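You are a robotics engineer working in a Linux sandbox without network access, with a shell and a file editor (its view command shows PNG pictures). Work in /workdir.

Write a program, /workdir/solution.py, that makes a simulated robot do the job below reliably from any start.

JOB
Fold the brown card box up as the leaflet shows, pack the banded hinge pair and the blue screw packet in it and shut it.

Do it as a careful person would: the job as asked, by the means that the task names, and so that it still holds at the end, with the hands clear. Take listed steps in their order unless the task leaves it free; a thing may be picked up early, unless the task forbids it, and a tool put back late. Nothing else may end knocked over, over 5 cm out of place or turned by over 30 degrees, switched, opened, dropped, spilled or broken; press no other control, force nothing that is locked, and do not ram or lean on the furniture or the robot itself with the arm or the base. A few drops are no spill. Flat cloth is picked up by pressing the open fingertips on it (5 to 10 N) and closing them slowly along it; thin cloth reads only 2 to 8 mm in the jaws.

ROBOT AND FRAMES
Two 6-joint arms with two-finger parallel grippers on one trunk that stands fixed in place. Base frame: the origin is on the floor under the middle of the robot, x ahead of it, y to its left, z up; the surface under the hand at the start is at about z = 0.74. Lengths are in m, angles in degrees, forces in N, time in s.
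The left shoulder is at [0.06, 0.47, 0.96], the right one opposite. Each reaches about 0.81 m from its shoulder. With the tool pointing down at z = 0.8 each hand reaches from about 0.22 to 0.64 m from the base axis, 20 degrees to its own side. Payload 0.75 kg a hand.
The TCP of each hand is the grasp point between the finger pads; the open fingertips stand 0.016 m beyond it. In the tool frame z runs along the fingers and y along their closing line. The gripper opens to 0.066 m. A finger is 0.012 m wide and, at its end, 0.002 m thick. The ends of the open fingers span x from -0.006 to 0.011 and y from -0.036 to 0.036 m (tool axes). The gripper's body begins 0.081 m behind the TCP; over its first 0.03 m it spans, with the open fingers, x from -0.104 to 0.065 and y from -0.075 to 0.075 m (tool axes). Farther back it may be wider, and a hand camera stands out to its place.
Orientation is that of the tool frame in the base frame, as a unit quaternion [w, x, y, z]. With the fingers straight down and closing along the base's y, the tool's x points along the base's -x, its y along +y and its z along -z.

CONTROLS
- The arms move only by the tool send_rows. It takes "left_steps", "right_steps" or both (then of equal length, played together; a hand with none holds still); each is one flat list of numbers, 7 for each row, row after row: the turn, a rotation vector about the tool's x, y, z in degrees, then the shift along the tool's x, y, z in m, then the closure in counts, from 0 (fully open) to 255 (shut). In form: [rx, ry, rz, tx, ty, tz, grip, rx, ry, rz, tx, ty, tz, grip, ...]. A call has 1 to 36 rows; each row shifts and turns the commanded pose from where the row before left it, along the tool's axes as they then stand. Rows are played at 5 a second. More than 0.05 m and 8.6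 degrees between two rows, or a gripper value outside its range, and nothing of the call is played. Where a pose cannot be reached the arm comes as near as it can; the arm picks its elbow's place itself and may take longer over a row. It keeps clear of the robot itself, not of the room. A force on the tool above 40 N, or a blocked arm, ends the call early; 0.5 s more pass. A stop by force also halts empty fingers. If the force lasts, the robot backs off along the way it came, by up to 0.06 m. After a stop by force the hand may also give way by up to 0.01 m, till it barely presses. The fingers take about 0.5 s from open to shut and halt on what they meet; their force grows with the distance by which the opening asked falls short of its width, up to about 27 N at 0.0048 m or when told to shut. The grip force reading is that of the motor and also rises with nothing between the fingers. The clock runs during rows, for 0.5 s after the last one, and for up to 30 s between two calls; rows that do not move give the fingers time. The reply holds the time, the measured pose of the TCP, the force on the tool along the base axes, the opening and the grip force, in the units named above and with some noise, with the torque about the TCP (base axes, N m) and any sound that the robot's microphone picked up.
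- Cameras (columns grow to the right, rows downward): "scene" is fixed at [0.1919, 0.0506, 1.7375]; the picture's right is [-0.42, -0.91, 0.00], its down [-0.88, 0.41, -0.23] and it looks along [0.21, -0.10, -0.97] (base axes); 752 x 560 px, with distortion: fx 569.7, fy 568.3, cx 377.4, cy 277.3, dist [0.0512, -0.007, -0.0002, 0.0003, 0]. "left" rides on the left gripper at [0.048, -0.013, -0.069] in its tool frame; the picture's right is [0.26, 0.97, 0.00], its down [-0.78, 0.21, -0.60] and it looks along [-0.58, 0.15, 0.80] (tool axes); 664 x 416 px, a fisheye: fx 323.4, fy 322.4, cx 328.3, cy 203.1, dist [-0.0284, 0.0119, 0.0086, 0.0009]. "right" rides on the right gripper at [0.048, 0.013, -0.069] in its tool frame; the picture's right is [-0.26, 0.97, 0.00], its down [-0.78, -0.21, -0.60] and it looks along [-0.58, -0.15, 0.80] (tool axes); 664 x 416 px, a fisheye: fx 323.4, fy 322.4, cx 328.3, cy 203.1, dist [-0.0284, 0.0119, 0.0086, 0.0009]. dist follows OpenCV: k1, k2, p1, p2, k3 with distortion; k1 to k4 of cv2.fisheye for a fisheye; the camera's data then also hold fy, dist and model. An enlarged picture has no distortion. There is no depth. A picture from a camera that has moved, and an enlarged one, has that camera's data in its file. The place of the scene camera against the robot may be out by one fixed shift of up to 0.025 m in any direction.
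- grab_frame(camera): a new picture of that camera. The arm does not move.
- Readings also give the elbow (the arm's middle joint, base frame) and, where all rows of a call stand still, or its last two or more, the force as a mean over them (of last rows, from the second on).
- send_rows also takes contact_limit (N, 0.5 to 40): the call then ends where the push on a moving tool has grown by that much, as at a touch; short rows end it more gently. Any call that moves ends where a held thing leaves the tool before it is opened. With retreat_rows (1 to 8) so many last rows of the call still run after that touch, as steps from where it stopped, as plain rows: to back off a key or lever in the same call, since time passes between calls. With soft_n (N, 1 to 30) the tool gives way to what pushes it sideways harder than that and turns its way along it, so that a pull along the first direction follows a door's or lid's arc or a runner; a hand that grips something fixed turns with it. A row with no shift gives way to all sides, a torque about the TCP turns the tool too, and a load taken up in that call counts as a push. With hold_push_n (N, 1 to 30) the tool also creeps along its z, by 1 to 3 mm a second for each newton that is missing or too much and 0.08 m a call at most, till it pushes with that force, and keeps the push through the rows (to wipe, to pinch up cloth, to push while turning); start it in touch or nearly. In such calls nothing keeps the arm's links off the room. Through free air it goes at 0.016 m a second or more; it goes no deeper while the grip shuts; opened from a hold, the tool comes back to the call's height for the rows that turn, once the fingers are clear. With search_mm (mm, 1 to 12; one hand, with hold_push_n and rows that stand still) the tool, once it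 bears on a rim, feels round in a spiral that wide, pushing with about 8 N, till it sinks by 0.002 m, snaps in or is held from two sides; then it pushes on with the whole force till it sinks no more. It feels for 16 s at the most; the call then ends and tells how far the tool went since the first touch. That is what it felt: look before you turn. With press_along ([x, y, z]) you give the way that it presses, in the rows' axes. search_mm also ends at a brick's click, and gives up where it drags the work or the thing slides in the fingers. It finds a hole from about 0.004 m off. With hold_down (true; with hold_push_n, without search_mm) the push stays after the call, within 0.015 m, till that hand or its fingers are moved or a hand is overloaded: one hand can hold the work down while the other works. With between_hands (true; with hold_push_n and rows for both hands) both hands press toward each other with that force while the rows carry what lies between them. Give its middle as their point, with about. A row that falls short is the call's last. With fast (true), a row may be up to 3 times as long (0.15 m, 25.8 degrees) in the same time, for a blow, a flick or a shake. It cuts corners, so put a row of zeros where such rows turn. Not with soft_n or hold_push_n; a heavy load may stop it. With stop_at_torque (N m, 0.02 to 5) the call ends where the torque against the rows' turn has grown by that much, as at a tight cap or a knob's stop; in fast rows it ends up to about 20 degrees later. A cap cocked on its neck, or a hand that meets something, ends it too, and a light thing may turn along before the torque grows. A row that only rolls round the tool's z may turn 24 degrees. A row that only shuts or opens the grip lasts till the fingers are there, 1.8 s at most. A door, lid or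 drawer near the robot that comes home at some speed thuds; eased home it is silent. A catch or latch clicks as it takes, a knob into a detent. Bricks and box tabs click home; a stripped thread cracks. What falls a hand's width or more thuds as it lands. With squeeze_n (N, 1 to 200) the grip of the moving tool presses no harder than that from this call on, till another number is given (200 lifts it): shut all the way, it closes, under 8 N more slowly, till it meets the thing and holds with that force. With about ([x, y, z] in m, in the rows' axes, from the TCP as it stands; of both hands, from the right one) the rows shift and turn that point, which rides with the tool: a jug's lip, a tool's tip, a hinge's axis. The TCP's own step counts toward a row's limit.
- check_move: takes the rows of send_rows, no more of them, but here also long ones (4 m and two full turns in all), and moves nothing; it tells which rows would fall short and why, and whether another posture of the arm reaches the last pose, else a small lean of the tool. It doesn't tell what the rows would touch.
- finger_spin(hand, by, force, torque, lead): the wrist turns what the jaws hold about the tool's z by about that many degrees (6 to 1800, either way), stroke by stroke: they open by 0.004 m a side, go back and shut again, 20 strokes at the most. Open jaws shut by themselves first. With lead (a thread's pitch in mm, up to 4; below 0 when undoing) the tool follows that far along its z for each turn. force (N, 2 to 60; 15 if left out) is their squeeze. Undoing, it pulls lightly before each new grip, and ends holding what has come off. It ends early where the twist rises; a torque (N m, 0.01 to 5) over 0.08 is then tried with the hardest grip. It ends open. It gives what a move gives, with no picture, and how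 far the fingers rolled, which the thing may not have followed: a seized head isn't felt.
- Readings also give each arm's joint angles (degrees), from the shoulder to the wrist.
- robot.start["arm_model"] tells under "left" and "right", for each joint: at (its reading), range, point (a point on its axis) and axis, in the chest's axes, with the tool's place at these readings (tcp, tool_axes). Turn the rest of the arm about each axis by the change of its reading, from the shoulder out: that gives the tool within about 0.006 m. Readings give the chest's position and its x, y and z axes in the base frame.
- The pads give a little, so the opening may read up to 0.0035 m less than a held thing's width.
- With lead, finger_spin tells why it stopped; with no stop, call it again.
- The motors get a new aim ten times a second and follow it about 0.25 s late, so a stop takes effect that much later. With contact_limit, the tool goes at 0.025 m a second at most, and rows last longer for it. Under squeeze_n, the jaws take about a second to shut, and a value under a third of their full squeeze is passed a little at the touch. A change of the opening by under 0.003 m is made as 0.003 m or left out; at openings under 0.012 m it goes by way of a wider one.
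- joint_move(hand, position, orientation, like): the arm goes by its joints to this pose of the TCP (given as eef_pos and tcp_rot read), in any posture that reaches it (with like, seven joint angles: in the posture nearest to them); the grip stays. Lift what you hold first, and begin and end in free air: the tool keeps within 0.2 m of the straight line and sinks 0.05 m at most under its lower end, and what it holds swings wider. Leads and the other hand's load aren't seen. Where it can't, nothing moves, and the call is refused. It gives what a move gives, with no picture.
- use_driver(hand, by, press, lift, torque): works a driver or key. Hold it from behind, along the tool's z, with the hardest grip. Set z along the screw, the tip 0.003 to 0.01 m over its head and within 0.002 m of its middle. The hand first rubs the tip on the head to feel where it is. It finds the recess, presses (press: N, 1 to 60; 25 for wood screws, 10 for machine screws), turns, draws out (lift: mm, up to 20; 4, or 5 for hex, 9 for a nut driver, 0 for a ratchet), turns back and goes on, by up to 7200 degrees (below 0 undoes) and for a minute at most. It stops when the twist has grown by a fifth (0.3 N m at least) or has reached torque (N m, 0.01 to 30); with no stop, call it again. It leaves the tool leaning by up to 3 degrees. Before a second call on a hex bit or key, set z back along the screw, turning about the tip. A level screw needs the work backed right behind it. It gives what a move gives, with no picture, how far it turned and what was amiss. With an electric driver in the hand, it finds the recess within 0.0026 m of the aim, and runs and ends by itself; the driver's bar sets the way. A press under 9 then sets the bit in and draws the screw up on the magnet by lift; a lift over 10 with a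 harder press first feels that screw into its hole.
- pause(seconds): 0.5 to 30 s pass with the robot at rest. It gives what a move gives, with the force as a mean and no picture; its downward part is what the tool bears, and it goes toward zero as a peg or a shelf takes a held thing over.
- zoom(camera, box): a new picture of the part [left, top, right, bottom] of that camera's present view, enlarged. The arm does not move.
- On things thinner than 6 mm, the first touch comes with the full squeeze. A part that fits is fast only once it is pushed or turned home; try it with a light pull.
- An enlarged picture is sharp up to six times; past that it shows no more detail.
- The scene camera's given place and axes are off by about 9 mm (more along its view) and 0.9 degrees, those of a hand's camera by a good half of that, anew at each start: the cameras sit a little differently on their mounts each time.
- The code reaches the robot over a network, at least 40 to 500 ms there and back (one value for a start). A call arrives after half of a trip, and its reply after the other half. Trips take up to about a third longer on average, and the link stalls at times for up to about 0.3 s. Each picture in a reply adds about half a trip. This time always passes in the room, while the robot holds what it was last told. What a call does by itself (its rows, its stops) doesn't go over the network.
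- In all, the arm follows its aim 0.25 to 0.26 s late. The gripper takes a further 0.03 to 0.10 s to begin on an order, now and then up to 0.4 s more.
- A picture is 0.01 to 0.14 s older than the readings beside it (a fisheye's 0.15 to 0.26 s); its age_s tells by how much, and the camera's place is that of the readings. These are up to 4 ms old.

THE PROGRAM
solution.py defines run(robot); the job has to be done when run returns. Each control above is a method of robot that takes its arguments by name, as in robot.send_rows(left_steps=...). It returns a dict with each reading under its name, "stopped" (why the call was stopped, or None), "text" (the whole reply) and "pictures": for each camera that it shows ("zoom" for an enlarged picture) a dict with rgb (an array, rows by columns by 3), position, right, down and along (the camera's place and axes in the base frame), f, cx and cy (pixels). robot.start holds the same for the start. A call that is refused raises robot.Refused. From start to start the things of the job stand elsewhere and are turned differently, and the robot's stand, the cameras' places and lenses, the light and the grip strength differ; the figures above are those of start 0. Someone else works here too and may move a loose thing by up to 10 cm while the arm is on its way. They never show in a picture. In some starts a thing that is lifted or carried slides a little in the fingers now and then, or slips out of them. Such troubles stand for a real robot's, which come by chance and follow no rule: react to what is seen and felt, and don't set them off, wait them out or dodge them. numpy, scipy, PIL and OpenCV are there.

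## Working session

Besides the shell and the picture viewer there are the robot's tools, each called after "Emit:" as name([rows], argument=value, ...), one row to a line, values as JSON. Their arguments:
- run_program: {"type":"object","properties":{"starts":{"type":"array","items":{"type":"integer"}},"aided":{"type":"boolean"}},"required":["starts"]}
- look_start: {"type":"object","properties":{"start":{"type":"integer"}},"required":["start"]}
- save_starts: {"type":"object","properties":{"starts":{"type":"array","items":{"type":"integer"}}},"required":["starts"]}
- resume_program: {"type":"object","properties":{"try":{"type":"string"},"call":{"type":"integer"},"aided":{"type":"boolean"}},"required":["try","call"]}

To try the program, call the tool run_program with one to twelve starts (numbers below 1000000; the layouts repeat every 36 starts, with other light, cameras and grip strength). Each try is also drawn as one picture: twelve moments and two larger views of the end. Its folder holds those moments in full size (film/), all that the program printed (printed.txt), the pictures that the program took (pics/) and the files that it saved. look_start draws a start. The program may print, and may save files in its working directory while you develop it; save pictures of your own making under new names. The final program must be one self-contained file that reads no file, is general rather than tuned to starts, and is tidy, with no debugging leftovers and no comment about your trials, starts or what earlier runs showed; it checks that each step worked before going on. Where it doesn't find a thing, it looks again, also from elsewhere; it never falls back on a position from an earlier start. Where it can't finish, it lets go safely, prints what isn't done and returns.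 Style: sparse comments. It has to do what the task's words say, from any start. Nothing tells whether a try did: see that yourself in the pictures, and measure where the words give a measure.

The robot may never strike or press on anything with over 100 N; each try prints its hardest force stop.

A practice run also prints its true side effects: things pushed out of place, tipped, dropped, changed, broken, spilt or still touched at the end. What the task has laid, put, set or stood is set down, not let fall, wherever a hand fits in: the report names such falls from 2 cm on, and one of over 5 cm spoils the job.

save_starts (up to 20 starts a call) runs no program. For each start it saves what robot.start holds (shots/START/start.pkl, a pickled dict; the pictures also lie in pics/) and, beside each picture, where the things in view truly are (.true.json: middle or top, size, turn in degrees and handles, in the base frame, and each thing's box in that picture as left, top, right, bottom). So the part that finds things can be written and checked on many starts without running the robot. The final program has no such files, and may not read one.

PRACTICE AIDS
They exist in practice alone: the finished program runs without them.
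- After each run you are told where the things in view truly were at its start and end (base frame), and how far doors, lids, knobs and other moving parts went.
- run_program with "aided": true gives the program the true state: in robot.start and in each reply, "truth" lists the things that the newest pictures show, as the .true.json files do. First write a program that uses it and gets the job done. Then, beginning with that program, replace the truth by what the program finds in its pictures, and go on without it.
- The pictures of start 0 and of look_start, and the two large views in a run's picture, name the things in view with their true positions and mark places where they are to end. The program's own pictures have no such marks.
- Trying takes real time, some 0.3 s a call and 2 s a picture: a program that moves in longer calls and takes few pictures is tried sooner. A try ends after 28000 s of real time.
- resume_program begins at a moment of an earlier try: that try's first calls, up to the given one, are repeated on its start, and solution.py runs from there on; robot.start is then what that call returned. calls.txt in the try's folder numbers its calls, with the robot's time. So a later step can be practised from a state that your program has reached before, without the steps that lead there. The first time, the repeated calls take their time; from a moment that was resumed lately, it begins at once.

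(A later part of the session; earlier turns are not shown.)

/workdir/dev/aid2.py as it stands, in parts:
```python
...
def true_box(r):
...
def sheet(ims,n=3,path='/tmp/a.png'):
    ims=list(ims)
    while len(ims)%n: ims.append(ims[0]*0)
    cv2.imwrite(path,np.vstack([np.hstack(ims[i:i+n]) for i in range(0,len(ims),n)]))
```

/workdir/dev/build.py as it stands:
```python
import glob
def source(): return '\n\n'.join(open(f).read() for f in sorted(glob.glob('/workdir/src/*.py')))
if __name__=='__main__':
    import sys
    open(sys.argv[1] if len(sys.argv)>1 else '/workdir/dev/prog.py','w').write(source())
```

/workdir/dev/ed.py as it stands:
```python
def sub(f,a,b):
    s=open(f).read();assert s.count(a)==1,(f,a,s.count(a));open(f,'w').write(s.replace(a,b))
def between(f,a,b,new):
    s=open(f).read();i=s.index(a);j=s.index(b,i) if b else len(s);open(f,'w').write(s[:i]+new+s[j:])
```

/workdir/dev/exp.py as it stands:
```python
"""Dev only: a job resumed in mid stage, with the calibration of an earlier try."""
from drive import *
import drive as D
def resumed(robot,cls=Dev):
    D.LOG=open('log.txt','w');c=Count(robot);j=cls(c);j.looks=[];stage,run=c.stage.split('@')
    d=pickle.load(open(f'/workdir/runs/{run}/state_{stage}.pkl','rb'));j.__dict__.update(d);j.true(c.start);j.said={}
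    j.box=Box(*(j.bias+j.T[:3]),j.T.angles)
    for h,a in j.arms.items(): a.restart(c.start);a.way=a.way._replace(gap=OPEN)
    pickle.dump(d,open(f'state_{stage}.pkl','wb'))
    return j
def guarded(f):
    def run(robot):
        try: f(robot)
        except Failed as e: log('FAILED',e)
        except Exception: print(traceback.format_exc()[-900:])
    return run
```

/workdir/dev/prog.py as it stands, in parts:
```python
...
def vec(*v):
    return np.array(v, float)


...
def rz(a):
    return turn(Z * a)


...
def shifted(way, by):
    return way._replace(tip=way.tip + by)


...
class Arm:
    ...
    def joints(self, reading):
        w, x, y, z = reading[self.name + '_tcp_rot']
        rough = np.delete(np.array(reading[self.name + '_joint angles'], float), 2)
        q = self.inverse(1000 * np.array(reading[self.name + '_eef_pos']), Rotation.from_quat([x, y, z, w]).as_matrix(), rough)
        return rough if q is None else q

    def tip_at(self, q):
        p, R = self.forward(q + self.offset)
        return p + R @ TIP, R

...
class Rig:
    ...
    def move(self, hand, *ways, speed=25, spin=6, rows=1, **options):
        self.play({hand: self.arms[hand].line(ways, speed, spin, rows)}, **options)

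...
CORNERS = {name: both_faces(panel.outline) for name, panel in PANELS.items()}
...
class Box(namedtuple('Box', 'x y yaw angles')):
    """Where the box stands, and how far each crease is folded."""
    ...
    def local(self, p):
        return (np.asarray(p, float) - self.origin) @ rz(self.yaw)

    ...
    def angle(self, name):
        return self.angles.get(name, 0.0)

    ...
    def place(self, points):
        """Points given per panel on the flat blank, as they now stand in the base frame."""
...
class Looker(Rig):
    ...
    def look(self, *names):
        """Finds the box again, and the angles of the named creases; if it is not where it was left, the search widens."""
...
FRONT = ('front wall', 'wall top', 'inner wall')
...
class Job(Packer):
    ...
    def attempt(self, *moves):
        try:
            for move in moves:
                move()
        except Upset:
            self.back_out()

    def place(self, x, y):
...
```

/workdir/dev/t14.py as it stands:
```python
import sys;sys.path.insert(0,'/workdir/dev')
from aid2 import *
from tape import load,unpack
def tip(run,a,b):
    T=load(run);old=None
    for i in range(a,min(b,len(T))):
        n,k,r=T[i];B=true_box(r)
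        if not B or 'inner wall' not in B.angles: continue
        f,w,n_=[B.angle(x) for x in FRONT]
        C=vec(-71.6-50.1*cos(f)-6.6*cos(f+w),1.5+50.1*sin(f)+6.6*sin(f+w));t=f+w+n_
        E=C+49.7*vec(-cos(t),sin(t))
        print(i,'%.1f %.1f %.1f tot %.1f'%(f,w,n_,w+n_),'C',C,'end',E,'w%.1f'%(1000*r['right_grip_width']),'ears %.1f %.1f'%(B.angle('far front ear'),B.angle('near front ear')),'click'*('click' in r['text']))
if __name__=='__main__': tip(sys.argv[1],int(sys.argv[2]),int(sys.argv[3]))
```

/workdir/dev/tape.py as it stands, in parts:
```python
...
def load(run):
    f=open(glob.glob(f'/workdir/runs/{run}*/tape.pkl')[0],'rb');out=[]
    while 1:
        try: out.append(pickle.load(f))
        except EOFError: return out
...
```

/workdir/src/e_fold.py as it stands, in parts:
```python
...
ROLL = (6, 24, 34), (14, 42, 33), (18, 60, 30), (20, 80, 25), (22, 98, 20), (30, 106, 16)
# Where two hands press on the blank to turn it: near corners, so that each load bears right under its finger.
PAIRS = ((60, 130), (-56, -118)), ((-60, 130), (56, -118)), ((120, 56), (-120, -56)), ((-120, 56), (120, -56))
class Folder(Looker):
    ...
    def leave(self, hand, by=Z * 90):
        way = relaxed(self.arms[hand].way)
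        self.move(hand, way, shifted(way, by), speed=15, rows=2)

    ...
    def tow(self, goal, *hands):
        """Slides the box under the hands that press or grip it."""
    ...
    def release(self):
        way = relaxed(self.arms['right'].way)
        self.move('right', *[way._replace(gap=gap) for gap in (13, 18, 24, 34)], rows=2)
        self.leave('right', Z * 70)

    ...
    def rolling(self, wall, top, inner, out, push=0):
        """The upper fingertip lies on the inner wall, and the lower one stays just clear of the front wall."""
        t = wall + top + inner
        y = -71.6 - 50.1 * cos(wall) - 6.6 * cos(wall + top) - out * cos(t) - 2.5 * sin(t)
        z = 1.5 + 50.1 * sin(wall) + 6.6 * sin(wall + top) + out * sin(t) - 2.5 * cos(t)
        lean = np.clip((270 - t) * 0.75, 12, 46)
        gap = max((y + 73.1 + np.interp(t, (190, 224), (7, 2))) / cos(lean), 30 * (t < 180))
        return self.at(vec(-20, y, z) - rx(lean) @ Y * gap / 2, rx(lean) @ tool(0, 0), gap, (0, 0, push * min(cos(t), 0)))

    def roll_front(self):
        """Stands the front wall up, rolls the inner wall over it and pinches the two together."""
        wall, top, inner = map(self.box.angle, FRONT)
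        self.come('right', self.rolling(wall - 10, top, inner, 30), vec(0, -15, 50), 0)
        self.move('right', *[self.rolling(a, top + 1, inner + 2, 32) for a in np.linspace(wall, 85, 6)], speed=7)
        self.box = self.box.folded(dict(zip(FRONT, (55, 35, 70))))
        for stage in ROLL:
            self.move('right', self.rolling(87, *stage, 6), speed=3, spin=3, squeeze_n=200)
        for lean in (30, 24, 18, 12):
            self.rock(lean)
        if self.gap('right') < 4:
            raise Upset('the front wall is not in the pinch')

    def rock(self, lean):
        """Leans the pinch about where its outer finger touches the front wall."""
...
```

View /workdir/runs/045_start0/film.png

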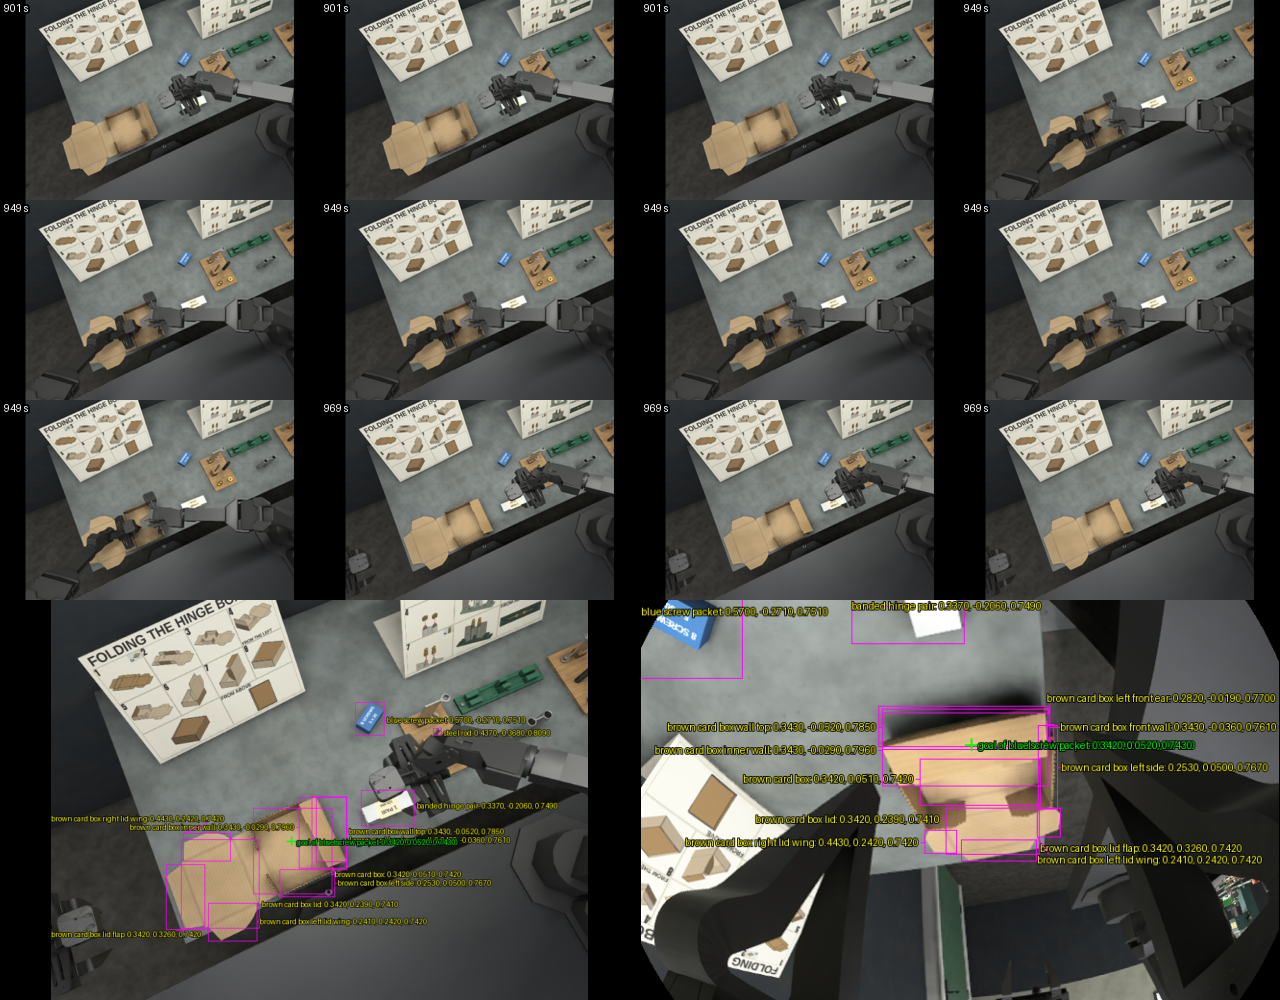

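```bash
cd /workdir; python - <<'E'
import sys;sys.path.insert(0,'dev')
from ed import *
f='src/e_fold.py'
between(f,"ROLL = ","# Where two hands","ROLL = (6, 24, 34), (14, 42, 33), (18, 60, 30), (26, 80, 25), (40, 82, 27), (56, 82, 31), (70, 84, 35), (80, 88, 39), (82, 96, 43)\n")
sub(f,"lean = np.clip((270 - t) * 0.75, 12, 46)","lean = np.clip((268 - t) * 0.62, 0, 46)")
sub(f,"np.interp(t, (190, 224), (7, 2))","np.interp(t, (190, 224, 250), (7, 3, -1))")
sub(f,"""            self.move('right', self.rolling(87, *stage, 6), speed=3, spin=3, squeeze_n=200)
        for lean in (30, 24, 18, 12):
            self.rock(lean)
""","""            self.move('right', self.rolling(87 + 2 * (stage[0] > 30), *stage, 6), speed=3, spin=3, squeeze_n=200)
""")
E
python dev/build.py
sed -i "s/'w%.1f'%(1000\*r\['right_grip_width'\])/'w%.1f'%(1000*r.get('right_grip_width',0))/" dev/t14.py
cat > solution.py <<'E'
import sys;sys.path.insert(0,'/workdir/dev')
from exp import *
@guarded
def run(robot):
    j=resumed(robot);j.heard=''
    def shut():
        w=j.arms['right'].way
        j.move('right',w._replace(gap=0),rows=5,squeeze_n=12)
        for dz in (3,6,2,-2):
            if 'click' in j.heard: break
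            j.move('right',shifted(w._replace(gap=0),dz*Z),rows=3)
        j.release()
    j.attempt(j.hold_floor,lambda:j.tow(j.box._replace(x=345,y=110),'left'),j.roll_front,shut,lambda:j.leave('left'))
    j.look('front wall')
E
```

```text
(no output)
```

Emit:
resume_program(try="040_start0", call=333, aided=true)

```text
start 0: the program ran to its end; ended at 962 s after 29 calls; force stops 0; side effects: none; picture: runs/046_start0/film.png
truly, at the start (base frame, m): brown card box middle [0.42, 0.078, 0.741], turned 34.0 degrees; banded hinge pair middle [0.337, -0.206, 0.749], turned 88.0 degrees; brown card box inside top [0.419, 0.079, 0.743], turned 34.0 degrees; blue screw packet middle [0.57, -0.271, 0.751], turned -58.0 degrees; brown card box back wall middle [0.365, 0.158, 0.741], turned to -0.0 degrees (shut 90.0, open 0.0); brown card box left back ear middle [0.273, 0.095, 0.741], turned to 0.0 degrees (shut 90.0, open 0.0); brown card box left side middle [0.327, 0.015, 0.741], turned to 0.0 degrees (shut 90.0, open 0.0); steel rod middle [0.437, -0.368, 0.809], turned -90.0 degrees; brown card box lid middle [0.314, 0.234, 0.741], turned to -0.0 degrees (shut 90.0, open 0.0); brown card box left lid wing middle [0.229, 0.179, 0.741], turned to 0.0 degrees (shut 90.0, open 0.0); brown card box front wall middle [0.474, -0.002, 0.741], turned to -0.0 degrees (shut 90.0, open 0.0); brown card box right back ear middle [0.458, 0.22, 0.741], turned to 0.0 degrees (shut 90.0, open 0.0); brown card box left front ear middle [0.382, -0.065, 0.741], turned to -0.0 degrees (shut 90.0, open 0.0); brown card box right side middle [0.512, 0.141, 0.741], turned to -0.0 degrees (shut 90.0, open 0.0); brass finial middle [0.374, -0.368, 0.769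], turned -90.0 degrees; brown card box wall top middle [0.49, -0.025, 0.741], turned to -0.0 degrees (shut 90.0, open 0.0)
truly, at the end (base frame, m): brown card box middle [0.355, 0.145, 0.741], turned -1.0 degrees; banded hinge pair middle [0.337, -0.206, 0.749], turned 88.0 degrees; brown card box inside top [0.355, 0.146, 0.743], turned -1.0 degrees; blue screw packet middle [0.57, -0.271, 0.751], turned -58.0 degrees; brown card box inner wall middle [0.353, 0.028, 0.808], turned to 16.0 degrees (shut 90.0, open 0.0); brown card box lid flap middle [0.361, 0.42, 0.742], turned to 0.1 degrees (shut 90.0, open 0.0); brown card box wall top middle [0.353, 0.039, 0.783], turned to 2.8 degrees (shut 90.0, open 0.0); brown card box lid middle [0.359, 0.333, 0.742], turned to -0.0 degrees (shut 90.0, open 0.0); brown card box left lid wing middle [0.258, 0.338, 0.742], turned to 0.2 degrees (shut 90.0, open 0.0); brown card box front wall middle [0.353, 0.057, 0.761], turned to 50.3 degrees (shut 90.0, open 0.0); brown card box left front ear middle [0.292, 0.077, 0.771], turned to 89.5 degrees (shut 90.0, open 0.0); steel rod middle [0.437, -0.368, 0.809], turned -90.0 degrees; brown card box right lid wing middle [0.46, 0.334, 0.742], turned to 0.2 degrees (shut 90.0, open 0.0); brown card box right front ear middle [0.413, 0.077, 0.769], turned to 92.9 degrees (shut 90.0, open 0.0); brass finial middle [0.374, -0.368, 0.769], turned -90.0 degrees; brown card box left back ear middle [0.294, 0.214, 0.771], turned to 90.0 degrees (shut 90.0, open 0.0)
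truly, parts that move: brown card box back wall turns from 90 (shut) to 0 (open) degrees: -0 at the start, -0 to 0.1 on the way, 0 at the end; brown card box left back ear turns from 90 (shut) to 0 (open) degrees: 0 at the start, 0 to 90 on the way, 90 at the end; brown card box left side turns from 90 (shut) to 0 (open) degrees: 0 at the start, 0 to 80.7 on the way, 80.6 at the end; brown card box lid turns from 90 (shut) to 0 (open) degrees: -0 at the start, -0 to -0 on the way, -0 at the end; brown card box left lid wing turns from 90 (shut) to 0 (open) degrees: 0 at the start, 0 to 0.2 on the way, 0.2 at the end; brown card box front wall turns from 90 (shut) to 0 (open) degrees: -0 at the start, -0 to 58.9 on the way, 50.3 at the end; brown card box right back ear turns from 90 (shut) to 0 (open) degrees: 0 at the start, 0 to 90.2 on the way, 90.2 at the end; brown card box left front ear turns from 90 (shut) to 0 (open) degrees: -0 at the start, -0 to 102 on the way, 89.5 at the end
```

```bash
cd /workdir; cat runs/046*/log.txt; python dev/t14.py 046 341 362
```

```text
334 hold/sw |l e[-1,-3,-1] F[1,0,2] w15/0 |r e[1,2,0] F[3,2,0] w66/0 nbe90 ns80 fw46 fbe90 nfe89 fs85 wt2 iw16 ffe93 @356,147,-1.4
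335 hold/mo |l e[1,-1,1] F[-2,1,2] w1/0 @356,147,-1.4
336 hold/mo |l e[-2,3,-1] F[2,-1,21] w1/0 @356,147,-1.4
337 tow/to |l e[-4,4,-1] F[-2,1,23] w1/0 @356,147,-1.4
338 tow/to |l e[-3,3,-1] F[0,0,20] w1/0 @356,147,-1.4
339 roll_front/sw |r e[4,2,-1] F[-2,-3,2] w30/0 @356,147,-1.4
340 roll_front/mo |r e[0,0,-1] F[-1,-2,2] w30/0 @356,147,-1.4
341 roll_front/mo |r e[-2,-2,-2] F[-2,-4,2] w30/0 @356,147,-1.4
342 roll_front/mo |r e[-3,-3,-6] F[-1,-2,2] w30/0 @356,147,-1.4
343 roll_front/mo |r e[-5,-4,-9] F[-2,-2,2] w47/0 @356,147,-1.4
344 roll_front/mo |r e[-5,-6,-10] F[-1,-1,2] w53/0 @356,147,-1.4
345 roll_front/mo |r e[-6,-5,-11] F[0,-1,2] w47/0 @356,147,-1.4
346 roll_front/mo |r e[-7,-7,-10] F[-2,-4,1] w41/0 @356,147,-1.4
347 roll_front/mo |r e[-5,-5,-9] F[-3,-4,1] w35/0 @356,147,-1.4
348 roll_front/mo |r e[-4,-3,-4] F[-2,-5,1] w26/0 fw43 @356,147,-1.4
349 roll_front/mo |r e[-3,5,6] F[-4,-4,5] w17/5 fw48 wt7 iw21 @356,147,-1.4
350 roll_front/mo |r e[-3,11,15] F[-2,-1,8] w14/15 fw56 iw17 @356,147,-1.4
351 shut/mo |r e[-3,11,15] F[2,5,11] w14/11 @356,147,-1.4
352 shut/mo |r e[-4,9,12] F[7,15,-2] w14/11 @355,145,-1.3
353 shut/mo |r e[-4,9,10] F[0,6,-3] w14/10 @355,144,-1.4
354 shut/mo |r e[-4,9,13] F[1,6,14] w14/11 fw59 @355,144,-1.3
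355 shut/mo |r e[-4,9,17] F[-5,-6,15] w13/10 @355,144,-1.3
356 release/mo |r e[-5,6,3] F[2,6,7] w34/2 fw51 nfe102 wt5 iw19 @355,143,-1.3
357 release/mo |r e[-3,0,1] F[0,0,-2] w34/0 fw56 nfe90 wt3 iw16 @355,143,-1.3
358 <lambda>/mo |l e[1,2,-3] F[1,0,-3] w1/0 @355,144,-1.1
359 look/st |l e[0,1,0] F[4,1,0] w66/0 |r e[0,0,0] F[3,3,0] w66/0 fw50 @355,145,-1.0
LOOK 362 t962 [ 0.2 -0.6 -0.5] fw50-21 wt3+32 iw16+54 BAD agree 0.73
341 45.7 2.6 15.9 tot 18.5 C [-111.    42.3] end [-132.6   87. ] w30.0 ears 92.9 89.0 
342 46.2 2.6 15.9 tot 18.5 C [-110.6   42.6] end [-131.9   87.6] w30.0 ears 92.9 89.0 
343 46.3 2.6 15.9 tot 18.5 C [-110.6   42.7] end [-131.7   87.7] w46.7 ears 92.9 89.0 
344 46.3 2.6 15.9 tot 18.5 C [-110.6   42.7] end [-131.7   87.7] w52.8 ears 92.9 89.0 
345 46.3 2.6 15.9 tot 18.5 C [-110.6   42.7] end [-131.7   87.7] w46.7 ears 92.9 89.0 
346 46.3 2.6 15.8 tot 18.4 C [-110.6   42.7] end [-131.8   87.6] w40.9 ears 92.9 89.0 
347 46.3 2.6 15.8 tot 18.4 C [-110.6   42.7] end [-131.8   87.6] w34.8 ears 92.9 89.0 
348 43.3 2.6 15.8 tot 18.4 C [-112.7   40.6] end [-136.2   84.4] w25.8 ears 92.9 89.0 
349 48.4 7.2 21.1 tot 28.3 C [-108.6   44.4] end [-120.    92.8] w16.7 ears 92.9 89.0 
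350 56.4 8.3 17.2 tot 25.5 C [-102.1   49.2] end [-109.1   98.4] w14.3 ears 92.9 89.0 
351 56.4 8.4 17.2 tot 25.6 C [-102.1   49.2] end [-109.1   98.4] w14.3 ears 92.9 89.0 
352 57.0 8.4 17.2 tot 25.6 C [-101.6   49.5] end [-108.    98.8] w14.3 ears 92.9 89.0 
353 57.9 8.0 17.2 tot 25.2 C [-100.9   50. ] end [-106.9   99.3] w14.1 ears 92.9 89.0 
354 58.6 7.7 16.8 tot 24.5 C [-100.4   50.3] end [-106.3   99.6] w13.5 ears 92.9 89.0 
355 58.9 7.7 16.8 tot 24.5 C [-100.1   50.5] end [-105.8   99.8] w13.3 ears 92.9 89.0 
356 51.3 4.9 19.3 tot 24.2 C [-106.6   46.1] end [-119.    94.2] w34.0 ears 92.9 102.0 
357 55.9 2.9 16.2 tot 19.1 C [-103.1   48.6] end [-116.    96.6] w33.6 ears 92.9 89.6 
358 55.8 2.9 16.2 tot 19.1 C [-103.2   48.6] end [-116.1   96.6] w33.6 ears 92.9 89.6 
359 50.3 2.8 16.0 tot 18.8 C [-107.6   45.3] end [-125.3   91.8] w65.5 ears 92.9 89.5 
360 50.3 2.8 16.0 tot 18.8 C [-107.6   45.3] end [-125.3   91.8] w0.0 ears 92.9 89.5 
361 50.3 2.8 16.0 tot 18.8 C [-107.6   45.3] end [-125.3   91.8] w0.0 ears 92.9 89.5 
```

```bash
cd /workdir; sed -i "s/    j.attempt(j.hold_floor,lambda:j.tow(j.box._replace(x=345,y=110),'left'),j.roll_front/    j.slide(345,110);j.box=Box(*(j.bias+j.T[:3]),j.T.angles)\n    j.attempt(j.hold_floor,j.roll_front/" solution.py; cat solution.py
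```

```text
import sys;sys.path.insert(0,'/workdir/dev')
from exp import *
@guarded
def run(robot):
    j=resumed(robot);j.heard=''
    def shut():
        w=j.arms['right'].way
        j.move('right',w._replace(gap=0),rows=5,squeeze_n=12)
        for dz in (3,6,2,-2):
            if 'click' in j.heard: break
            j.move('right',shifted(w._replace(gap=0),dz*Z),rows=3)
        j.release()
    j.slide(345,110);j.box=Box(*(j.bias+j.T[:3]),j.T.angles)
    j.attempt(j.hold_floor,j.roll_front,shut,lambda:j.leave('left'))
    j.look('front wall')
```

Emit:
resume_program(try="040_start0", call=333, aided=true)

```text
start 0: the program ran to its end; ended at 974 s after 33 calls; force stops 0; side effects: none; picture: runs/047_start0/film.png
truly, at the start (base frame, m): brown card box middle [0.42, 0.078, 0.741], turned 34.0 degrees; banded hinge pair middle [0.337, -0.206, 0.749], turned 88.0 degrees; brown card box inside top [0.419, 0.079, 0.743], turned 34.0 degrees; blue screw packet middle [0.57, -0.271, 0.751], turned -58.0 degrees; brown card box back wall middle [0.365, 0.158, 0.741], turned to -0.0 degrees (shut 90.0, open 0.0); brown card box left back ear middle [0.273, 0.095, 0.741], turned to 0.0 degrees (shut 90.0, open 0.0); brown card box left side middle [0.327, 0.015, 0.741], turned to 0.0 degrees (shut 90.0, open 0.0); steel rod middle [0.437, -0.368, 0.809], turned -90.0 degrees; brown card box lid middle [0.314, 0.234, 0.741], turned to -0.0 degrees (shut 90.0, open 0.0); brown card box left lid wing middle [0.229, 0.179, 0.741], turned to 0.0 degrees (shut 90.0, open 0.0); brown card box front wall middle [0.474, -0.002, 0.741], turned to -0.0 degrees (shut 90.0, open 0.0); brown card box right back ear middle [0.458, 0.22, 0.741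], turned to 0.0 degrees (shut 90.0, open 0.0); brown card box left front ear middle [0.382, -0.065, 0.741], turned to -0.0 degrees (shut 90.0, open 0.0); brown card box right side middle [0.512, 0.141, 0.741], turned to -0.0 degrees (shut 90.0, open 0.0); brass finial middle [0.374, -0.368, 0.769], turned -90.0 degrees; brown card box wall top middle [0.49, -0.025, 0.741], turned to -0.0 degrees (shut 90.0, open 0.0)
truly, at the end (base frame, m): brown card box middle [0.35, 0.109, 0.741], turned -2.0 degrees; banded hinge pair middle [0.337, -0.206, 0.749], turned 88.0 degrees; brown card box inside top [0.35, 0.11, 0.743], turned -2.0 degrees; blue screw packet middle [0.57, -0.271, 0.751], turned -58.0 degrees; brown card box wall top middle [0.347, 0.006, 0.785], turned to 33.0 degrees (shut 90.0, open 0.0); brown card box inner wall middle [0.347, 0.028, 0.798], turned to 70.6 degrees (shut 90.0, open 0.0); brown card box lid flap middle [0.359, 0.384, 0.742], turned to 0.1 degrees (shut 90.0, open 0.0); brown card box front wall middle [0.347, 0.022, 0.761], turned to 52.2 degrees (shut 90.0, open 0.0); brown card box left front ear middle [0.287, 0.041, 0.77], turned to 88.0 degrees (shut 90.0, open 0.0); brown card box right front ear middle [0.406, 0.038, 0.768], turned to 89.3 degrees (shut 90.0, open 0.0); brown card box lid middle [0.356, 0.297, 0.742], turned to -0.1 degrees (shut 90.0, open 0.0); brown card box left lid wing middle [0.255, 0.303, 0.742], turned to 0.2 degrees (shut 90.0, open 0.0); steel rod middle [0.437, -0.368, 0.809], turned -90.0 degrees; brass finial middle [0.374, -0.368, 0.769], turned -90.0 degrees; brown card box right lid wing middle [0.457, 0.297, 0.742], turned to 0.2 degrees (shut 90.0, open 0.0); brown card box left side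 middle [0.26, 0.111, 0.766], turned to 83.2 degrees (shut 90.0, open 0.0)
truly, parts that move: brown card box back wall turns from 90 (shut) to 0 (open) degrees: -0 at the start, -0 to 0.1 on the way, 0.1 at the end; brown card box left back ear turns from 90 (shut) to 0 (open) degrees: 0 at the start, 0 to 90 on the way, 90 at the end; brown card box left side turns from 90 (shut) to 0 (open) degrees: 0 at the start, 0 to 87.9 on the way, 83.2 at the end; brown card box lid turns from 90 (shut) to 0 (open) degrees: -0 at the start, -0.1 to -0 on the way, -0.1 at the end; brown card box left lid wing turns from 90 (shut) to 0 (open) degrees: 0 at the start, 0 to 0.2 on the way, 0.2 at the end; brown card box front wall turns from 90 (shut) to 0 (open) degrees: -0 at the start, -0 to 91.1 on the way, 52.2 at the end; brown card box right back ear turns from 90 (shut) to 0 (open) degrees: 0 at the start, 0 to 90.2 on the way, 90.2 at the end; brown card box left front ear turns from 90 (shut) to 0 (open) degrees: -0 at the start, -0 to 94.4 on the way, 88 at the end
```

```bash
cd /workdir; tail -n +6 runs/047*/log.txt; python dev/t14.py 047 346 364
```

```text
339 slide/mo |l e[1,-2,1] F[-1,1,-3] w66/0 @349,108,-2.0
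340 hold/sw |l e[1,1,0] F[3,-3,-1] w1/0 |r e[0,2,1] F[0,0,-3] w66/0 @349,108,-2.0
341 hold/mo |l e[1,-3,0] F[-3,2,2] w1/0 @349,108,-2.0
342 hold/mo |l e[0,-1,-1] F[3,-2,20] w1/0 @349,108,-2.0
343 roll_front/sw |r e[1,0,-1] F[-1,-3,2] w30/0 @349,108,-2.0
344 roll_front/mo |r e[-2,0,1] F[-1,-2,3] w30/0 @349,108,-2.0
345 roll_front/mo |r e[2,-2,1] F[-3,-5,2] w30/0 fw84 @349,108,-2.0
346 roll_front/mo |r e[0,-4,-4] F[-3,-4,2] w30/0 fw90 wt4 iw18 @349,108,-2.0
347 roll_front/mo |r e[1,-3,-2] F[-2,-3,7] w47/2 nfe93 wt14 iw33 ffe96 @349,108,-2.0
348 roll_front/mo |r e[1,1,1] F[1,0,7] w50/2 wt27 iw40 ffe100 @349,108,-2.0
349 roll_front/mo |r e[0,0,3] F[2,3,7] w49/2 fw86 nfe90 wt40 iw55 ffe94 @349,108,-2.0
350 roll_front/mo |r e[0,-1,2] F[-1,-2,8] w41/3 ns83 fw90 nfe93 iw79 @349,108,-2.0
351 roll_front/mo |r e[1,0,4] F[-1,-3,6] w35/2 iw92 ffe92 @349,108,-2.0
352 roll_front/mo |r e[0,1,6] F[-2,-5,10] w27/7 ns85 iw105 @349,108,-2.0
353 roll_front/mo |r e[1,0,9] F[-4,-8,11] w19/11 nfe90 wt46 iw114 @349,108,-2.0
354 roll_front/mo |r e[1,1,10] F[-7,-13,11] w12/8 ns87 fs87 wt51 iw122 @350,108,-1.8
355 shut/mo |r e[2,0,9] F[-2,-8,13] w9/12 wt57 @350,109,-2.0
356 shut/mo |r e[2,-1,6] F[0,-4,-4] w9/11 @350,109,-2.0
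357 shut/mo |r e[2,-1,3] F[0,-3,-9] w9/11 wt59 @350,109,-2.0
358 shut/mo |r e[2,-1,6] F[0,-2,15] w8/19 @350,109,-2.0
359 shut/mo |r e[2,0,10] F[-3,-8,19] w8/19 iw119 @350,109,-2.0
360 release/mo |r e[-1,1,-1] F[0,1,1] w34/1 wt50 iw111 ffe90 @350,109,-2.0
361 release/mo |r e[-1,-1,1] F[-1,0,-2] w33/0 ns83 fw52 wt33 iw71 @350,109,-1.8
362 <lambda>/mo |l e[2,-2,2] F[0,0,-2] w1/0 @350,109,-1.8
363 look/st |l e[0,2,-2] F[2,1,0] w66/0 |r e[0,0,1] F[4,4,0] w66/0 @350,109,-1.8
LOOK 366 t974 [ 0.9 -0.5 -0.4] fw52+0  agree 0.75
346 89.6 4.4 17.8 tot 22.2 C [-71.5  58.2] end [-53.  104.3] w29.8 ears 92.9 89.5 
347 90.9 13.6 32.7 tot 46.3 C [-69.2  58. ] end [-32.7  91.8] w46.7 ears 96.5 92.8 
348 91.1 26.8 40.1 tot 66.9 C [-67.5  57.4] end [-21.5  76. ] w50.5 ears 100.1 94.4 
349 86.4 39.5 55.2 tot 94.7 C [-70.9  56.8] end [-21.2  55.9] w48.8 ears 93.8 89.6 
350 90.0 39.1 78.6 tot 117.7 C [-67.4  56.7] end [-23.4  33.6] w41.0 ears 93.8 92.6 
351 89.5 38.8 92.0 tot 130.8 C [-67.9  56.8] end [-30.   24.6] w35.2 ears 91.6 91.1 
352 90.0 39.0 105.0 tot 144.0 C [-67.4  56.7] end [-38.2  16.5] w27.2 ears 90.9 90.9 
353 89.5 46.0 113.6 tot 159.6 C [-67.3  56.2] end [-49.6   9.8] w19.2 ears 89.6 89.6 
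354 90.5 51.2 121.6 tot 172.8 C [-66.   55.7] end [-60.2   6.3] w12.3 ears 89.9 89.9 
355 90.5 56.7 120.9 tot 177.6 C [-65.6  55.2] end [-64.    5.5] w9.3 ears 90.0 90.0 
356 90.5 58.3 120.5 tot 178.8 C [-65.5  55. ] end [-64.9   5.3] w8.7 ears 90.0 90.0 
357 90.5 59.1 120.1 tot 179.2 C [-65.5  54.9] end [-65.2   5.2] w8.6 ears 90.0 90.0 
358 90.5 59.6 119.8 tot 179.4 C [-65.4  54.9] end [-65.4   5.2] w8.4 ears 90.0 90.0 
359 90.5 60.0 119.4 tot 179.4 C [-65.4  54.8] end [-65.3   5.1] w8.4 ears 90.0 90.0 
360 89.1 50.1 111.1 tot 161.2 C [-67.4  55.9] end [-50.6   9.1] w33.8 ears 89.5 89.5 
361 52.2 33.0 70.6 tot 103.6 C [-102.9   47.7] end [-57.5  68. ] w33.4 ears 89.3 88.0 
362 52.2 33.0 70.6 tot 103.6 C [-102.9   47.7] end [-57.5  68. ] w33.4 ears 89.3 88.0 
363 52.2 33.0 70.6 tot 103.6 C [-102.9   47.7] end [-57.5  68. ] w65.5 ears 89.3 88.0 
```

```bash
cd /workdir; grep -nE "^##|LOOK|press_over|close_in" runs/040_start0/log.txt | cut -c1-190 | head -70
```

```text
1:## get_ready 0 t0
27:## clear_way 43 t123
34:## raise_sides 53 t142
46:LOOK 67 t176 [ 0.2 -0.9 -0.7]  agree 0.95
54:LOOK 77 t194 [-0.2 -0.9 -0.5]  agree 0.96
68:LOOK 93 t224 [ 0.1 -0.8 -0.3] fs17-3  agree 0.95
69:94 close_in/sw |l e[6,-2,0] F[-5,4,0] w66/0 |r e[0,-1,-3] F[3,1,1] w66/0 @404,182,4.0
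70:95 close_in/mo |l e[-1,2,2] F[1,0,2] w66/0 @404,182,4.0
71:96 close_in/mo |l e[0,1,-2] F[5,-4,-1] w66/0 @401,182,3.8
72:97 close_in/mo |l e[-1,0,-1] F[7,-3,18] w65/0 @401,182,4.0
79:LOOK 106 t257 [ 0.1 -0.9 -0.2] fs33+1  agree 0.92
80:107 close_in/sw |l e[-3,-1,-3] F[-3,2,0] w66/0 |r e[0,-2,-1] F[2,2,1] w66/0 @396,183,4.5
81:108 close_in/mo |l e[0,3,3] F[-2,2,1] w66/0 @396,183,4.5
82:109 close_in/mo |l e[3,-1,2] F[5,-3,-3] w66/0 @396,183,4.5
83:110 close_in/mo |l e[1,-1,-1] F[6,-3,18] w65/0 @394,183,4.5
90:LOOK 119 t287 [ 0.  -1.  -0.3] fs52+2  agree 0.94
91:120 close_in/sw |l e[1,1,5] F[-4,2,1] w66/0 |r e[-1,0,-2] F[2,2,1] w66/0 @386,183,4.5
92:121 close_in/mo |l e[0,2,-2] F[1,0,0] w66/0 @386,183,4.5
93:122 close_in/mo |l e[2,0,-1] F[4,-2,-1] w57/0 @386,183,4.5
94:123 close_in/mo |l e[1,0,-1] F[9,-5,17] w56/0 @385,183,4.3
101:LOOK 132 t316 [-0.2 -0.9 -0.4] fs64+1  agree 0.90
102:133 close_in/sw |l e[-2,-3,-1] F[-4,3,1] w66/0 |r e[0,0,0] F[4,1,2] w66/0 @383,183,4.7
103:134 close_in/mo |l e[-2,3,0] F[0,1,2] w66/0 @383,183,4.7
104:135 close_in/mo |l e[3,-1,1] F[5,-4,-2] w62/0 @383,183,4.7
105:136 close_in/mo |l e[1,0,0] F[9,-4,17] w62/0 @383,183,4.7
106:137 press_over/mo |l e[2,2,3] F[3,-1,15] w23/6 fbe-9 fs141 ffe-9 @378,186,4.3
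107:139 press_over/mo |l e[1,0,2] F[-1,1,-2] w64/0 fbe-13 fs88 ffe-13 @375,185,4.2
109:LOOK 143 t374 [-0.2 -1.1 -0.3] fs88+0 ffe-13+13 fbe-13+13  agree 0.84
117:LOOK 153 t394 [ 0.1 -0.7 -0.4]  agree 0.93
129:LOOK 167 t423 [ 0.4 -1.  -0.4]  agree 0.91
142:LOOK 182 t452 [-0.1 -0.8 -0.7] ns20+1  agree 0.93
143:183 close_in/sw |l e[-2,0,-2] F[0,0,3] w66/0 |r e[2,4,1] F[4,2,1] w66/0 @414,176,0.4
144:184 close_in/mo |l e[-1,0,2] F[1,0,2] w66/0 @414,176,0.4
145:185 close_in/mo |l e[1,-2,1] F[-2,2,2] w66/0 @418,176,0.4
146:186 close_in/mo |l e[2,-2,-1] F[3,-4,14] w66/2 @419,176,0.4
153:LOOK 196 t487 [-0.2 -0.8 -0.2] ns35+1  agree 0.95
154:197 close_in/sw |l e[-1,-1,-1] F[0,0,1] w66/0 |r e[1,0,-1] F[3,2,1] w66/0 @430,178,0.7
155:198 close_in/mo |l e[1,0,0] F[1,0,2] w66/0 @430,178,0.7
156:199 close_in/mo |l e[2,-2,1] F[-3,3,1] w66/0 @433,179,1.5
157:200 close_in/mo |l e[1,-2,-1] F[3,-4,18] w66/1 @434,179,1.6
164:LOOK 209 t518 [-0.3 -0.8 -0.4] ns69+1  agree 0.93
165:210 close_in/sw |l e[2,-3,4] F[-1,1,2] w66/0 |r e[2,0,-1] F[3,1,2] w66/0 @435,180,1.4
166:211 close_in/mo |l e[-2,2,-3] F[0,0,1] w66/0 @435,180,1.4
167:212 close_in/mo |l e[1,1,2] F[-4,3,1] w60/0 @436,180,1.6
168:213 close_in/mo |l e[0,2,-1] F[5,-7,15] w60/1 @436,180,1.6
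169:214 press_over/mo |l e[-5,1,1] F[-3,0,16] w21/6 nbe-13 ns143 nfe-13 @438,181,1.8
170:216 press_over/mo |l e[-1,0,1] F[0,1,-2] w66/0 nbe-2 ns83 nfe-2 @446,181,2.2
172:LOOK 220 t577 [-0.2 -0.4 -0.6] ns83+1  agree 0.92
173:## fold_ears 220 t577
181:LOOK 230 t596 [-0.4 -0.7 -0.5]  agree 0.90
201:LOOK 255 t688 [-0.7 -0.8 -0.5]  agree 0.84
221:LOOK 280 t778 [-0.2 -0.7 -0.2]  agree 0.87
222:## fold_front 280 t778
236:LOOK 298 t817 [-0.  -0.9 -0.5] iw14-2  agree 0.84
244:LOOK 308 t836 [-0.4 -0.8 -0.3]  agree 0.85
256:LOOK 323 t880 [-0.3 -0.3 -0.5] fw50+1 iw16+1  agree 0.84
264:LOOK 333 t901 [-0.3 -0.5 -0.4]  agree 0.72
304:LOOK 375 t996 [ 0.3 -0.3 -0.4] fw52-1 wt34+20 iw70-16  agree 0.96
312:LOOK 385 t1020 [ 0.1 -0.9 -0.2]  agree 0.79
320:LOOK 395 t1040 [ 0.3 -0.9 -0.6]  agree 0.89
360:LOOK 437 t1134 [ 0.3 -0.6 -0.3] fw52-0 wt35+20 iw70-16  agree 0.95
368:LOOK 447 t1157 [ 0.3 -1.1 -0.2]  agree 0.81
408:LOOK 490 t1254 [ 0.6 -0.4 -0.5] fw52-1 wt35+20 iw71-16  agree 0.94
416:LOOK 500 t1276 [ 0.2 -0.8 -0.4]  agree 0.87
424:LOOK 510 t1296 [ 0.1 -0.9 -0.5]  agree 0.92
464:LOOK 552 t1391 [ 0.4 -0.7 -0.8] fw52-0 wt35+20 iw71-16  agree 0.95
```

```bash
cd /workdir; grep -nE "roll|rock|rolling|click" runs/038_start8/log.txt | cut -c1-190 | head -30; python dev/t14.py 033 0 2000 | awk '{k=$2" "$3" "$4; if(k!=p)print; p=k}' | tail -42 | cut -c1-120
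```

```text
276:350 roll_front/sw |r e[1,0,-1] F[-3,-3,2] w30/0 @348,144,-2.5
277:351 roll_front/mo |r e[1,1,1] F[-2,-3,1] w30/0 @348,144,-2.4
278:352 roll_front/mo |r e[0,0,1] F[-3,-4,2] w30/0 fw85 @348,144,-2.4
279:353 roll_front/mo |r e[-2,4,7] F[3,10,3] w16/24 fs89 ns89 iw71 wt91 ffe90 fw89 @348,144,-2.2
280:354 roll_front/mo |r e[-2,4,7] F[2,6,11] w16/24 @348,144,-2.2
285:359 rock_front/mo |r e[2,0,8] F[2,-1,9] w15/18 iw81 wt84 @350,41,0.4
286:360 rock_front/mo |r e[3,0,8] F[2,0,8] w15/18 @352,47,0.4
287:361 rock_front/mo |r e[2,4,8] F[-2,1,8] w15/18 @351,46,0.2
288:362 rock_front/mo |r e[1,4,8] F[-1,0,7] w15/19 @350,38,0.0
289:363 rock_front/mo |r e[1,5,8] F[-2,-1,8] w14/19 @350,37,0.0
290:364 rock_front/mo |r e[0,4,8] F[-2,-2,9] w14/18 @349,35,0.0
291:365 rock_front/mo |r e[0,5,7] F[-1,1,7] w14/19 @349,35,-0.2
292:366 rock_front/mo |r e[0,5,7] F[0,0,9] w15/20 @349,34,-0.4
293:367 rock_front/mo |r e[0,5,7] F[-2,-1,6] w15/21 iw84 @349,32,0.0
294:368 rock_front/mo |r e[0,6,6] F[-2,-2,8] w15/22 iw89 wt78 nfe91 @349,31,-0.2
295:369 rock_front/mo |r e[0,5,6] F[-2,-2,6] w16/21 @349,29,0.0
296:370 rock_front/mo |r e[0,4,6] F[-2,-4,6] w17/21 @349,27,-0.2
297:371 rock_front/mo |r e[0,5,5] F[-3,-3,7] w18/21 iw92 ffe92 @349,27,0.0
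298:372 rock_front/mo |r e[-1,5,5] F[-4,-5,8] w18/22 iw95 wt74 @349,26,-0.2
299:373 rock_front/mo |r e[0,2,2] F[-2,-2,2] w34/1 iw80 ffe89 @349,20,0.0
300:374 rock_front/mo |r e[-1,0,2] F[-1,-2,-3] w33/0 fs87 ns82 iw56 wt52 fw52 nfe88 @348,8,0.2
330:412 roll_front/sw |r e[1,0,-4] F[-2,-4,1] w31/0 @352,150,3.4
331:413 roll_front/mo |r e[1,-1,0] F[-3,-3,2] w31/0 @352,150,3.4
332:414 roll_front/mo |r e[1,-1,5] F[-4,-8,9] w48/3 nbe78 ns88 fw79 nfe110 @352,150,3.4
333:415 roll_front/mo |r e[1,9,24] F[2,9,11] w33/21 ns91 iw87 wt26 fw86 nfe112 @352,151,3.6
334:416 roll_front/mo |r e[2,8,23] F[-4,-7,19] w32/23 iw94 wt22 nfe108 @352,151,3.8
339:421 rock_front/mo |r e[4,8,26] F[-3,-2,18] w21/19 wt26 @346,34,0.6
340:422 rock_front/mo |r e[6,9,26] F[-2,-6,21] w19/18 wt32 ffe94 fw91 nfe101 @347,38,0.4
341:423 rock_front/mo |r e[4,5,11] F[-1,-3,13] w12/17 ns88 wt73 ffe90 nfe90 @347,36,0.0
342:424 rock_front/mo |r e[2,6,7] F[0,-1,8] w12/19 @344,29,0.0
0 90.3 64.1 115.7 tot 179.8 C [-65.4  54.5] end [-65.5   4.8] w8.1 ears 89.8 89.8 
212 90.3 67.3 112.7 tot 180.0 C [-65.2  54.1] end [-65.5   4.4] w8.4 ears 89.8 89.8 
213 90.5 71.2 108.9 tot 180.1 C [-64.9  53.7] end [-65.4   4. ] w8.9 ears 90.0 90.0 
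214 90.5 75.4 104.8 tot 180.2 C [-64.8  53.2] end [-65.4   3.5] w9.5 ears 90.0 90.0 
215 90.5 79.5 100.9 tot 180.4 C [-64.7  52.7] end [-65.4   3.1] w10.3 ears 90.0 90.0 click
217 90.5 80.0 100.4 tot 180.4 C [-64.7  52.7] end [-65.4   3. ] w13.8 ears 90.0 90.0 
219 89.5 79.8 99.2 tot 179.0 C [-65.6  52.8] end [-64.3   3.1] w17.0 ears 89.6 89.6 
224 89.6 79.9 99.2 tot 179.1 C [-65.5  52.8] end [-64.3   3.1] w0.0 ears 90.0 89.6 
225 89.5 79.9 99.2 tot 179.1 C [-65.5  52.8] end [-64.3   3.1] w0.0 ears 89.6 89.6 
```

```bash
cd /workdir; cat dev/hand.py; cat > dev/sec.py <<'E'
"""Cross-sections of the front wall and the right fingers: sec.py RUN a b"""
import sys,glob,pickle;sys.path.insert(0,'/workdir/dev')
from aid2 import *
from tape import load
run=sys.argv[1];T=load(run);d=pickle.load(open(glob.glob(f'/workdir/runs/{run}*/state_fold_front.pkl')[0],'rb'));arm=d['arms']['right'];ims=[];ang={}
S=4
def px(y,z): return (int((y+100)*S),int((85-z)*S))
for i in range(int(sys.argv[2]),int(sys.argv[3])):
    r=T[i][2];B=true_box(r)
    if not B or 'right_grip_width' not in r: continue
    ang={**ang,**B.angles};B=Box(*(d['bias']+B[:3]),ang);im=np.full((85*S,80*S,3),255,np.uint8)
    for n,P in B.place(CORNERS).items():
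        if n in FRONT+('floor','far tab') or 'front ear' in n:
            L=B.local(P);cv2.polylines(im,[cv2.convexHull(np.int32([px(*p[1:]) for p in L]))],True,(0,160,0) if 'ear' in n else (0,90,160),1)
    tip,R=arm.tip_at(arm.joints(r));tip=B.local(tip);R=rz(-B.yaw)@R;g=1000*r['right_grip_width']
    for s in(1,-1):
        P=[tip+R@vec(0,s*(g/2+a),-b) for a,b in((0,0),(2,0),(24,61),(0,61))];cv2.polylines(im,[np.int32([px(*p[1:]) for p in P])],True,(200,0,0),1)
    cv2.putText(im,'%d %.0f %.0f %.0f w%.0f/%.0f'%(i,*[B.angle(n) for n in FRONT],g,r['right_gripper_force']),(4,14),0,.5,(0,0,0));ims.append(im)
sheet(ims,4)
E
python dev/sec.py 047 348 356; cp /tmp/a.png /tmp/b.png; python - <<'E'
import subprocess
E
python dev/sec.py 038_start8 353 373
```

```text
import numpy as np, itertools
def box(x0,x1,y0,y1,z0,z1): return np.array(list(itertools.product((x0,x1),(y0,y1),(z0,z1))),float)
def finger(s,w):
    P=[]
    for z,x0,x1,y0,y1 in [(16,-3.5,8.5,0,2.2),(-45,-22,27,4,24),(-52,-23.5,28.5,4,25),(-81,-17,22,5,25)]:
        P+=[(x,s*(w*500+y),z) for x in(x0,x1) for y in(y0,y1)]
    return np.array(P)/1000
def parts(w):
    d405=(box(-23,23,-23,23,-14,14)@np.array([[.9,0,.42],[0,1,0],[-.42,0,.9]]).T+[-78,0,-112])
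    return {'f+':finger(1,w),'f-':finger(-1,w),'rail':np.vstack([box(-20,24,-75,75,-106,-72),box(-32,36,-20,20,-106,-100)])/1000,
     'motor':box(-25,25,-24,24,-200,-106)/1000,'d405':d405/1000,'mount':np.vstack([box(-30,-20,-18,18,-140,-108),box(-75,-60,-14,14,-122,-108)])/1000,
     'eye':box(42,66,-25,25,-88,-64)/1000}Traceback (most recent call last):
  File "/workdir/dev/sec.py", line 11, in <module>
    ang={**ang,**B.angles};B=Box(*(d['bias']+B[:3]),ang);im=np.full((85*S,80*S,3),255,np.uint8)
                                   ~^^^^^^^^
KeyError: 'bias'
```

View /tmp/b.png

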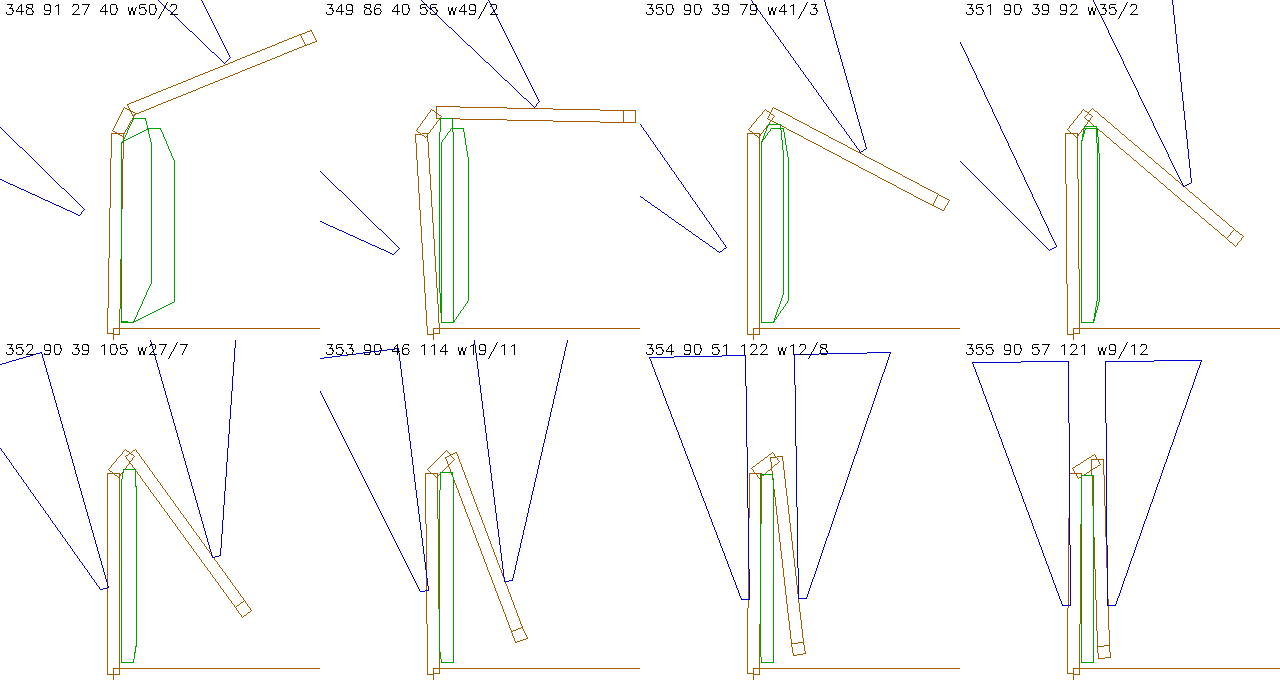

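View /tmp/a.png

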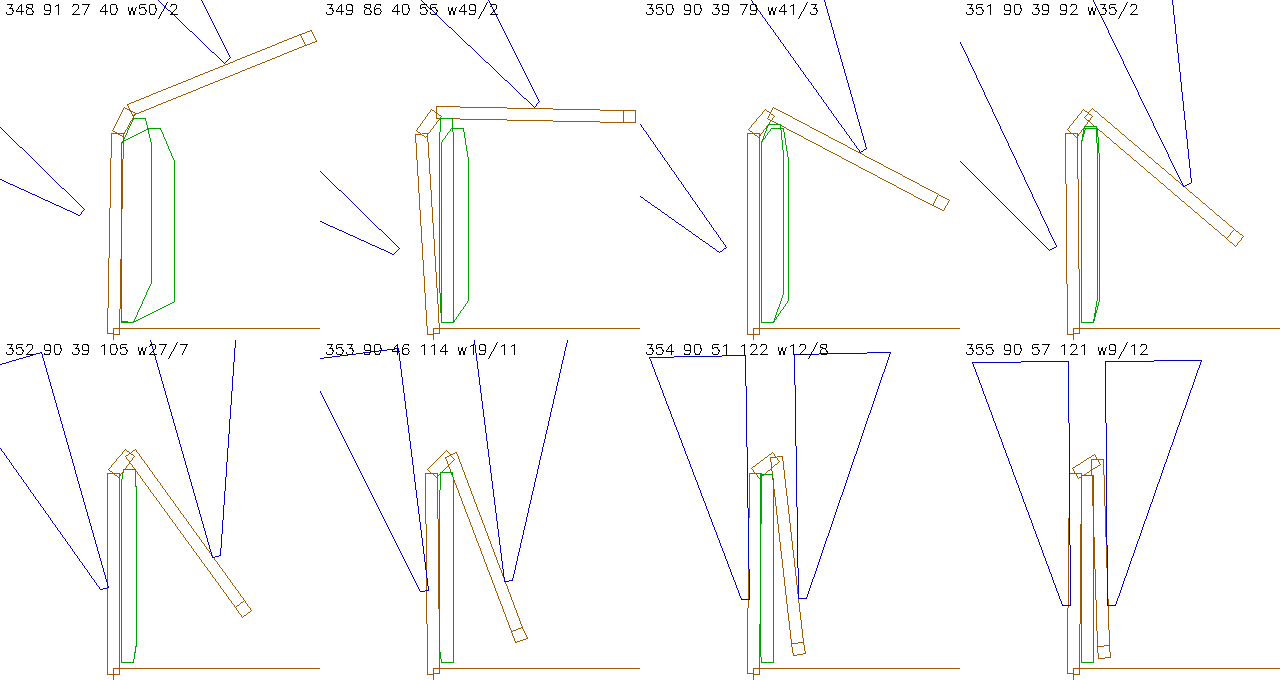

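```bash
cd /workdir; sed -i "s/d\['bias'\]+/d.get('bias',np.zeros(3))+/" dev/sec.py; python dev/sec.py 038_start8 358 373; python - <<'E'
import cv2
a=cv2.imread('/tmp/a.png');cv2.imwrite('/tmp/a.png',cv2.resize(a,None,fx=.8,fy=.8,interpolation=cv2.INTER_AREA))
E
```

```text
(no output)
```

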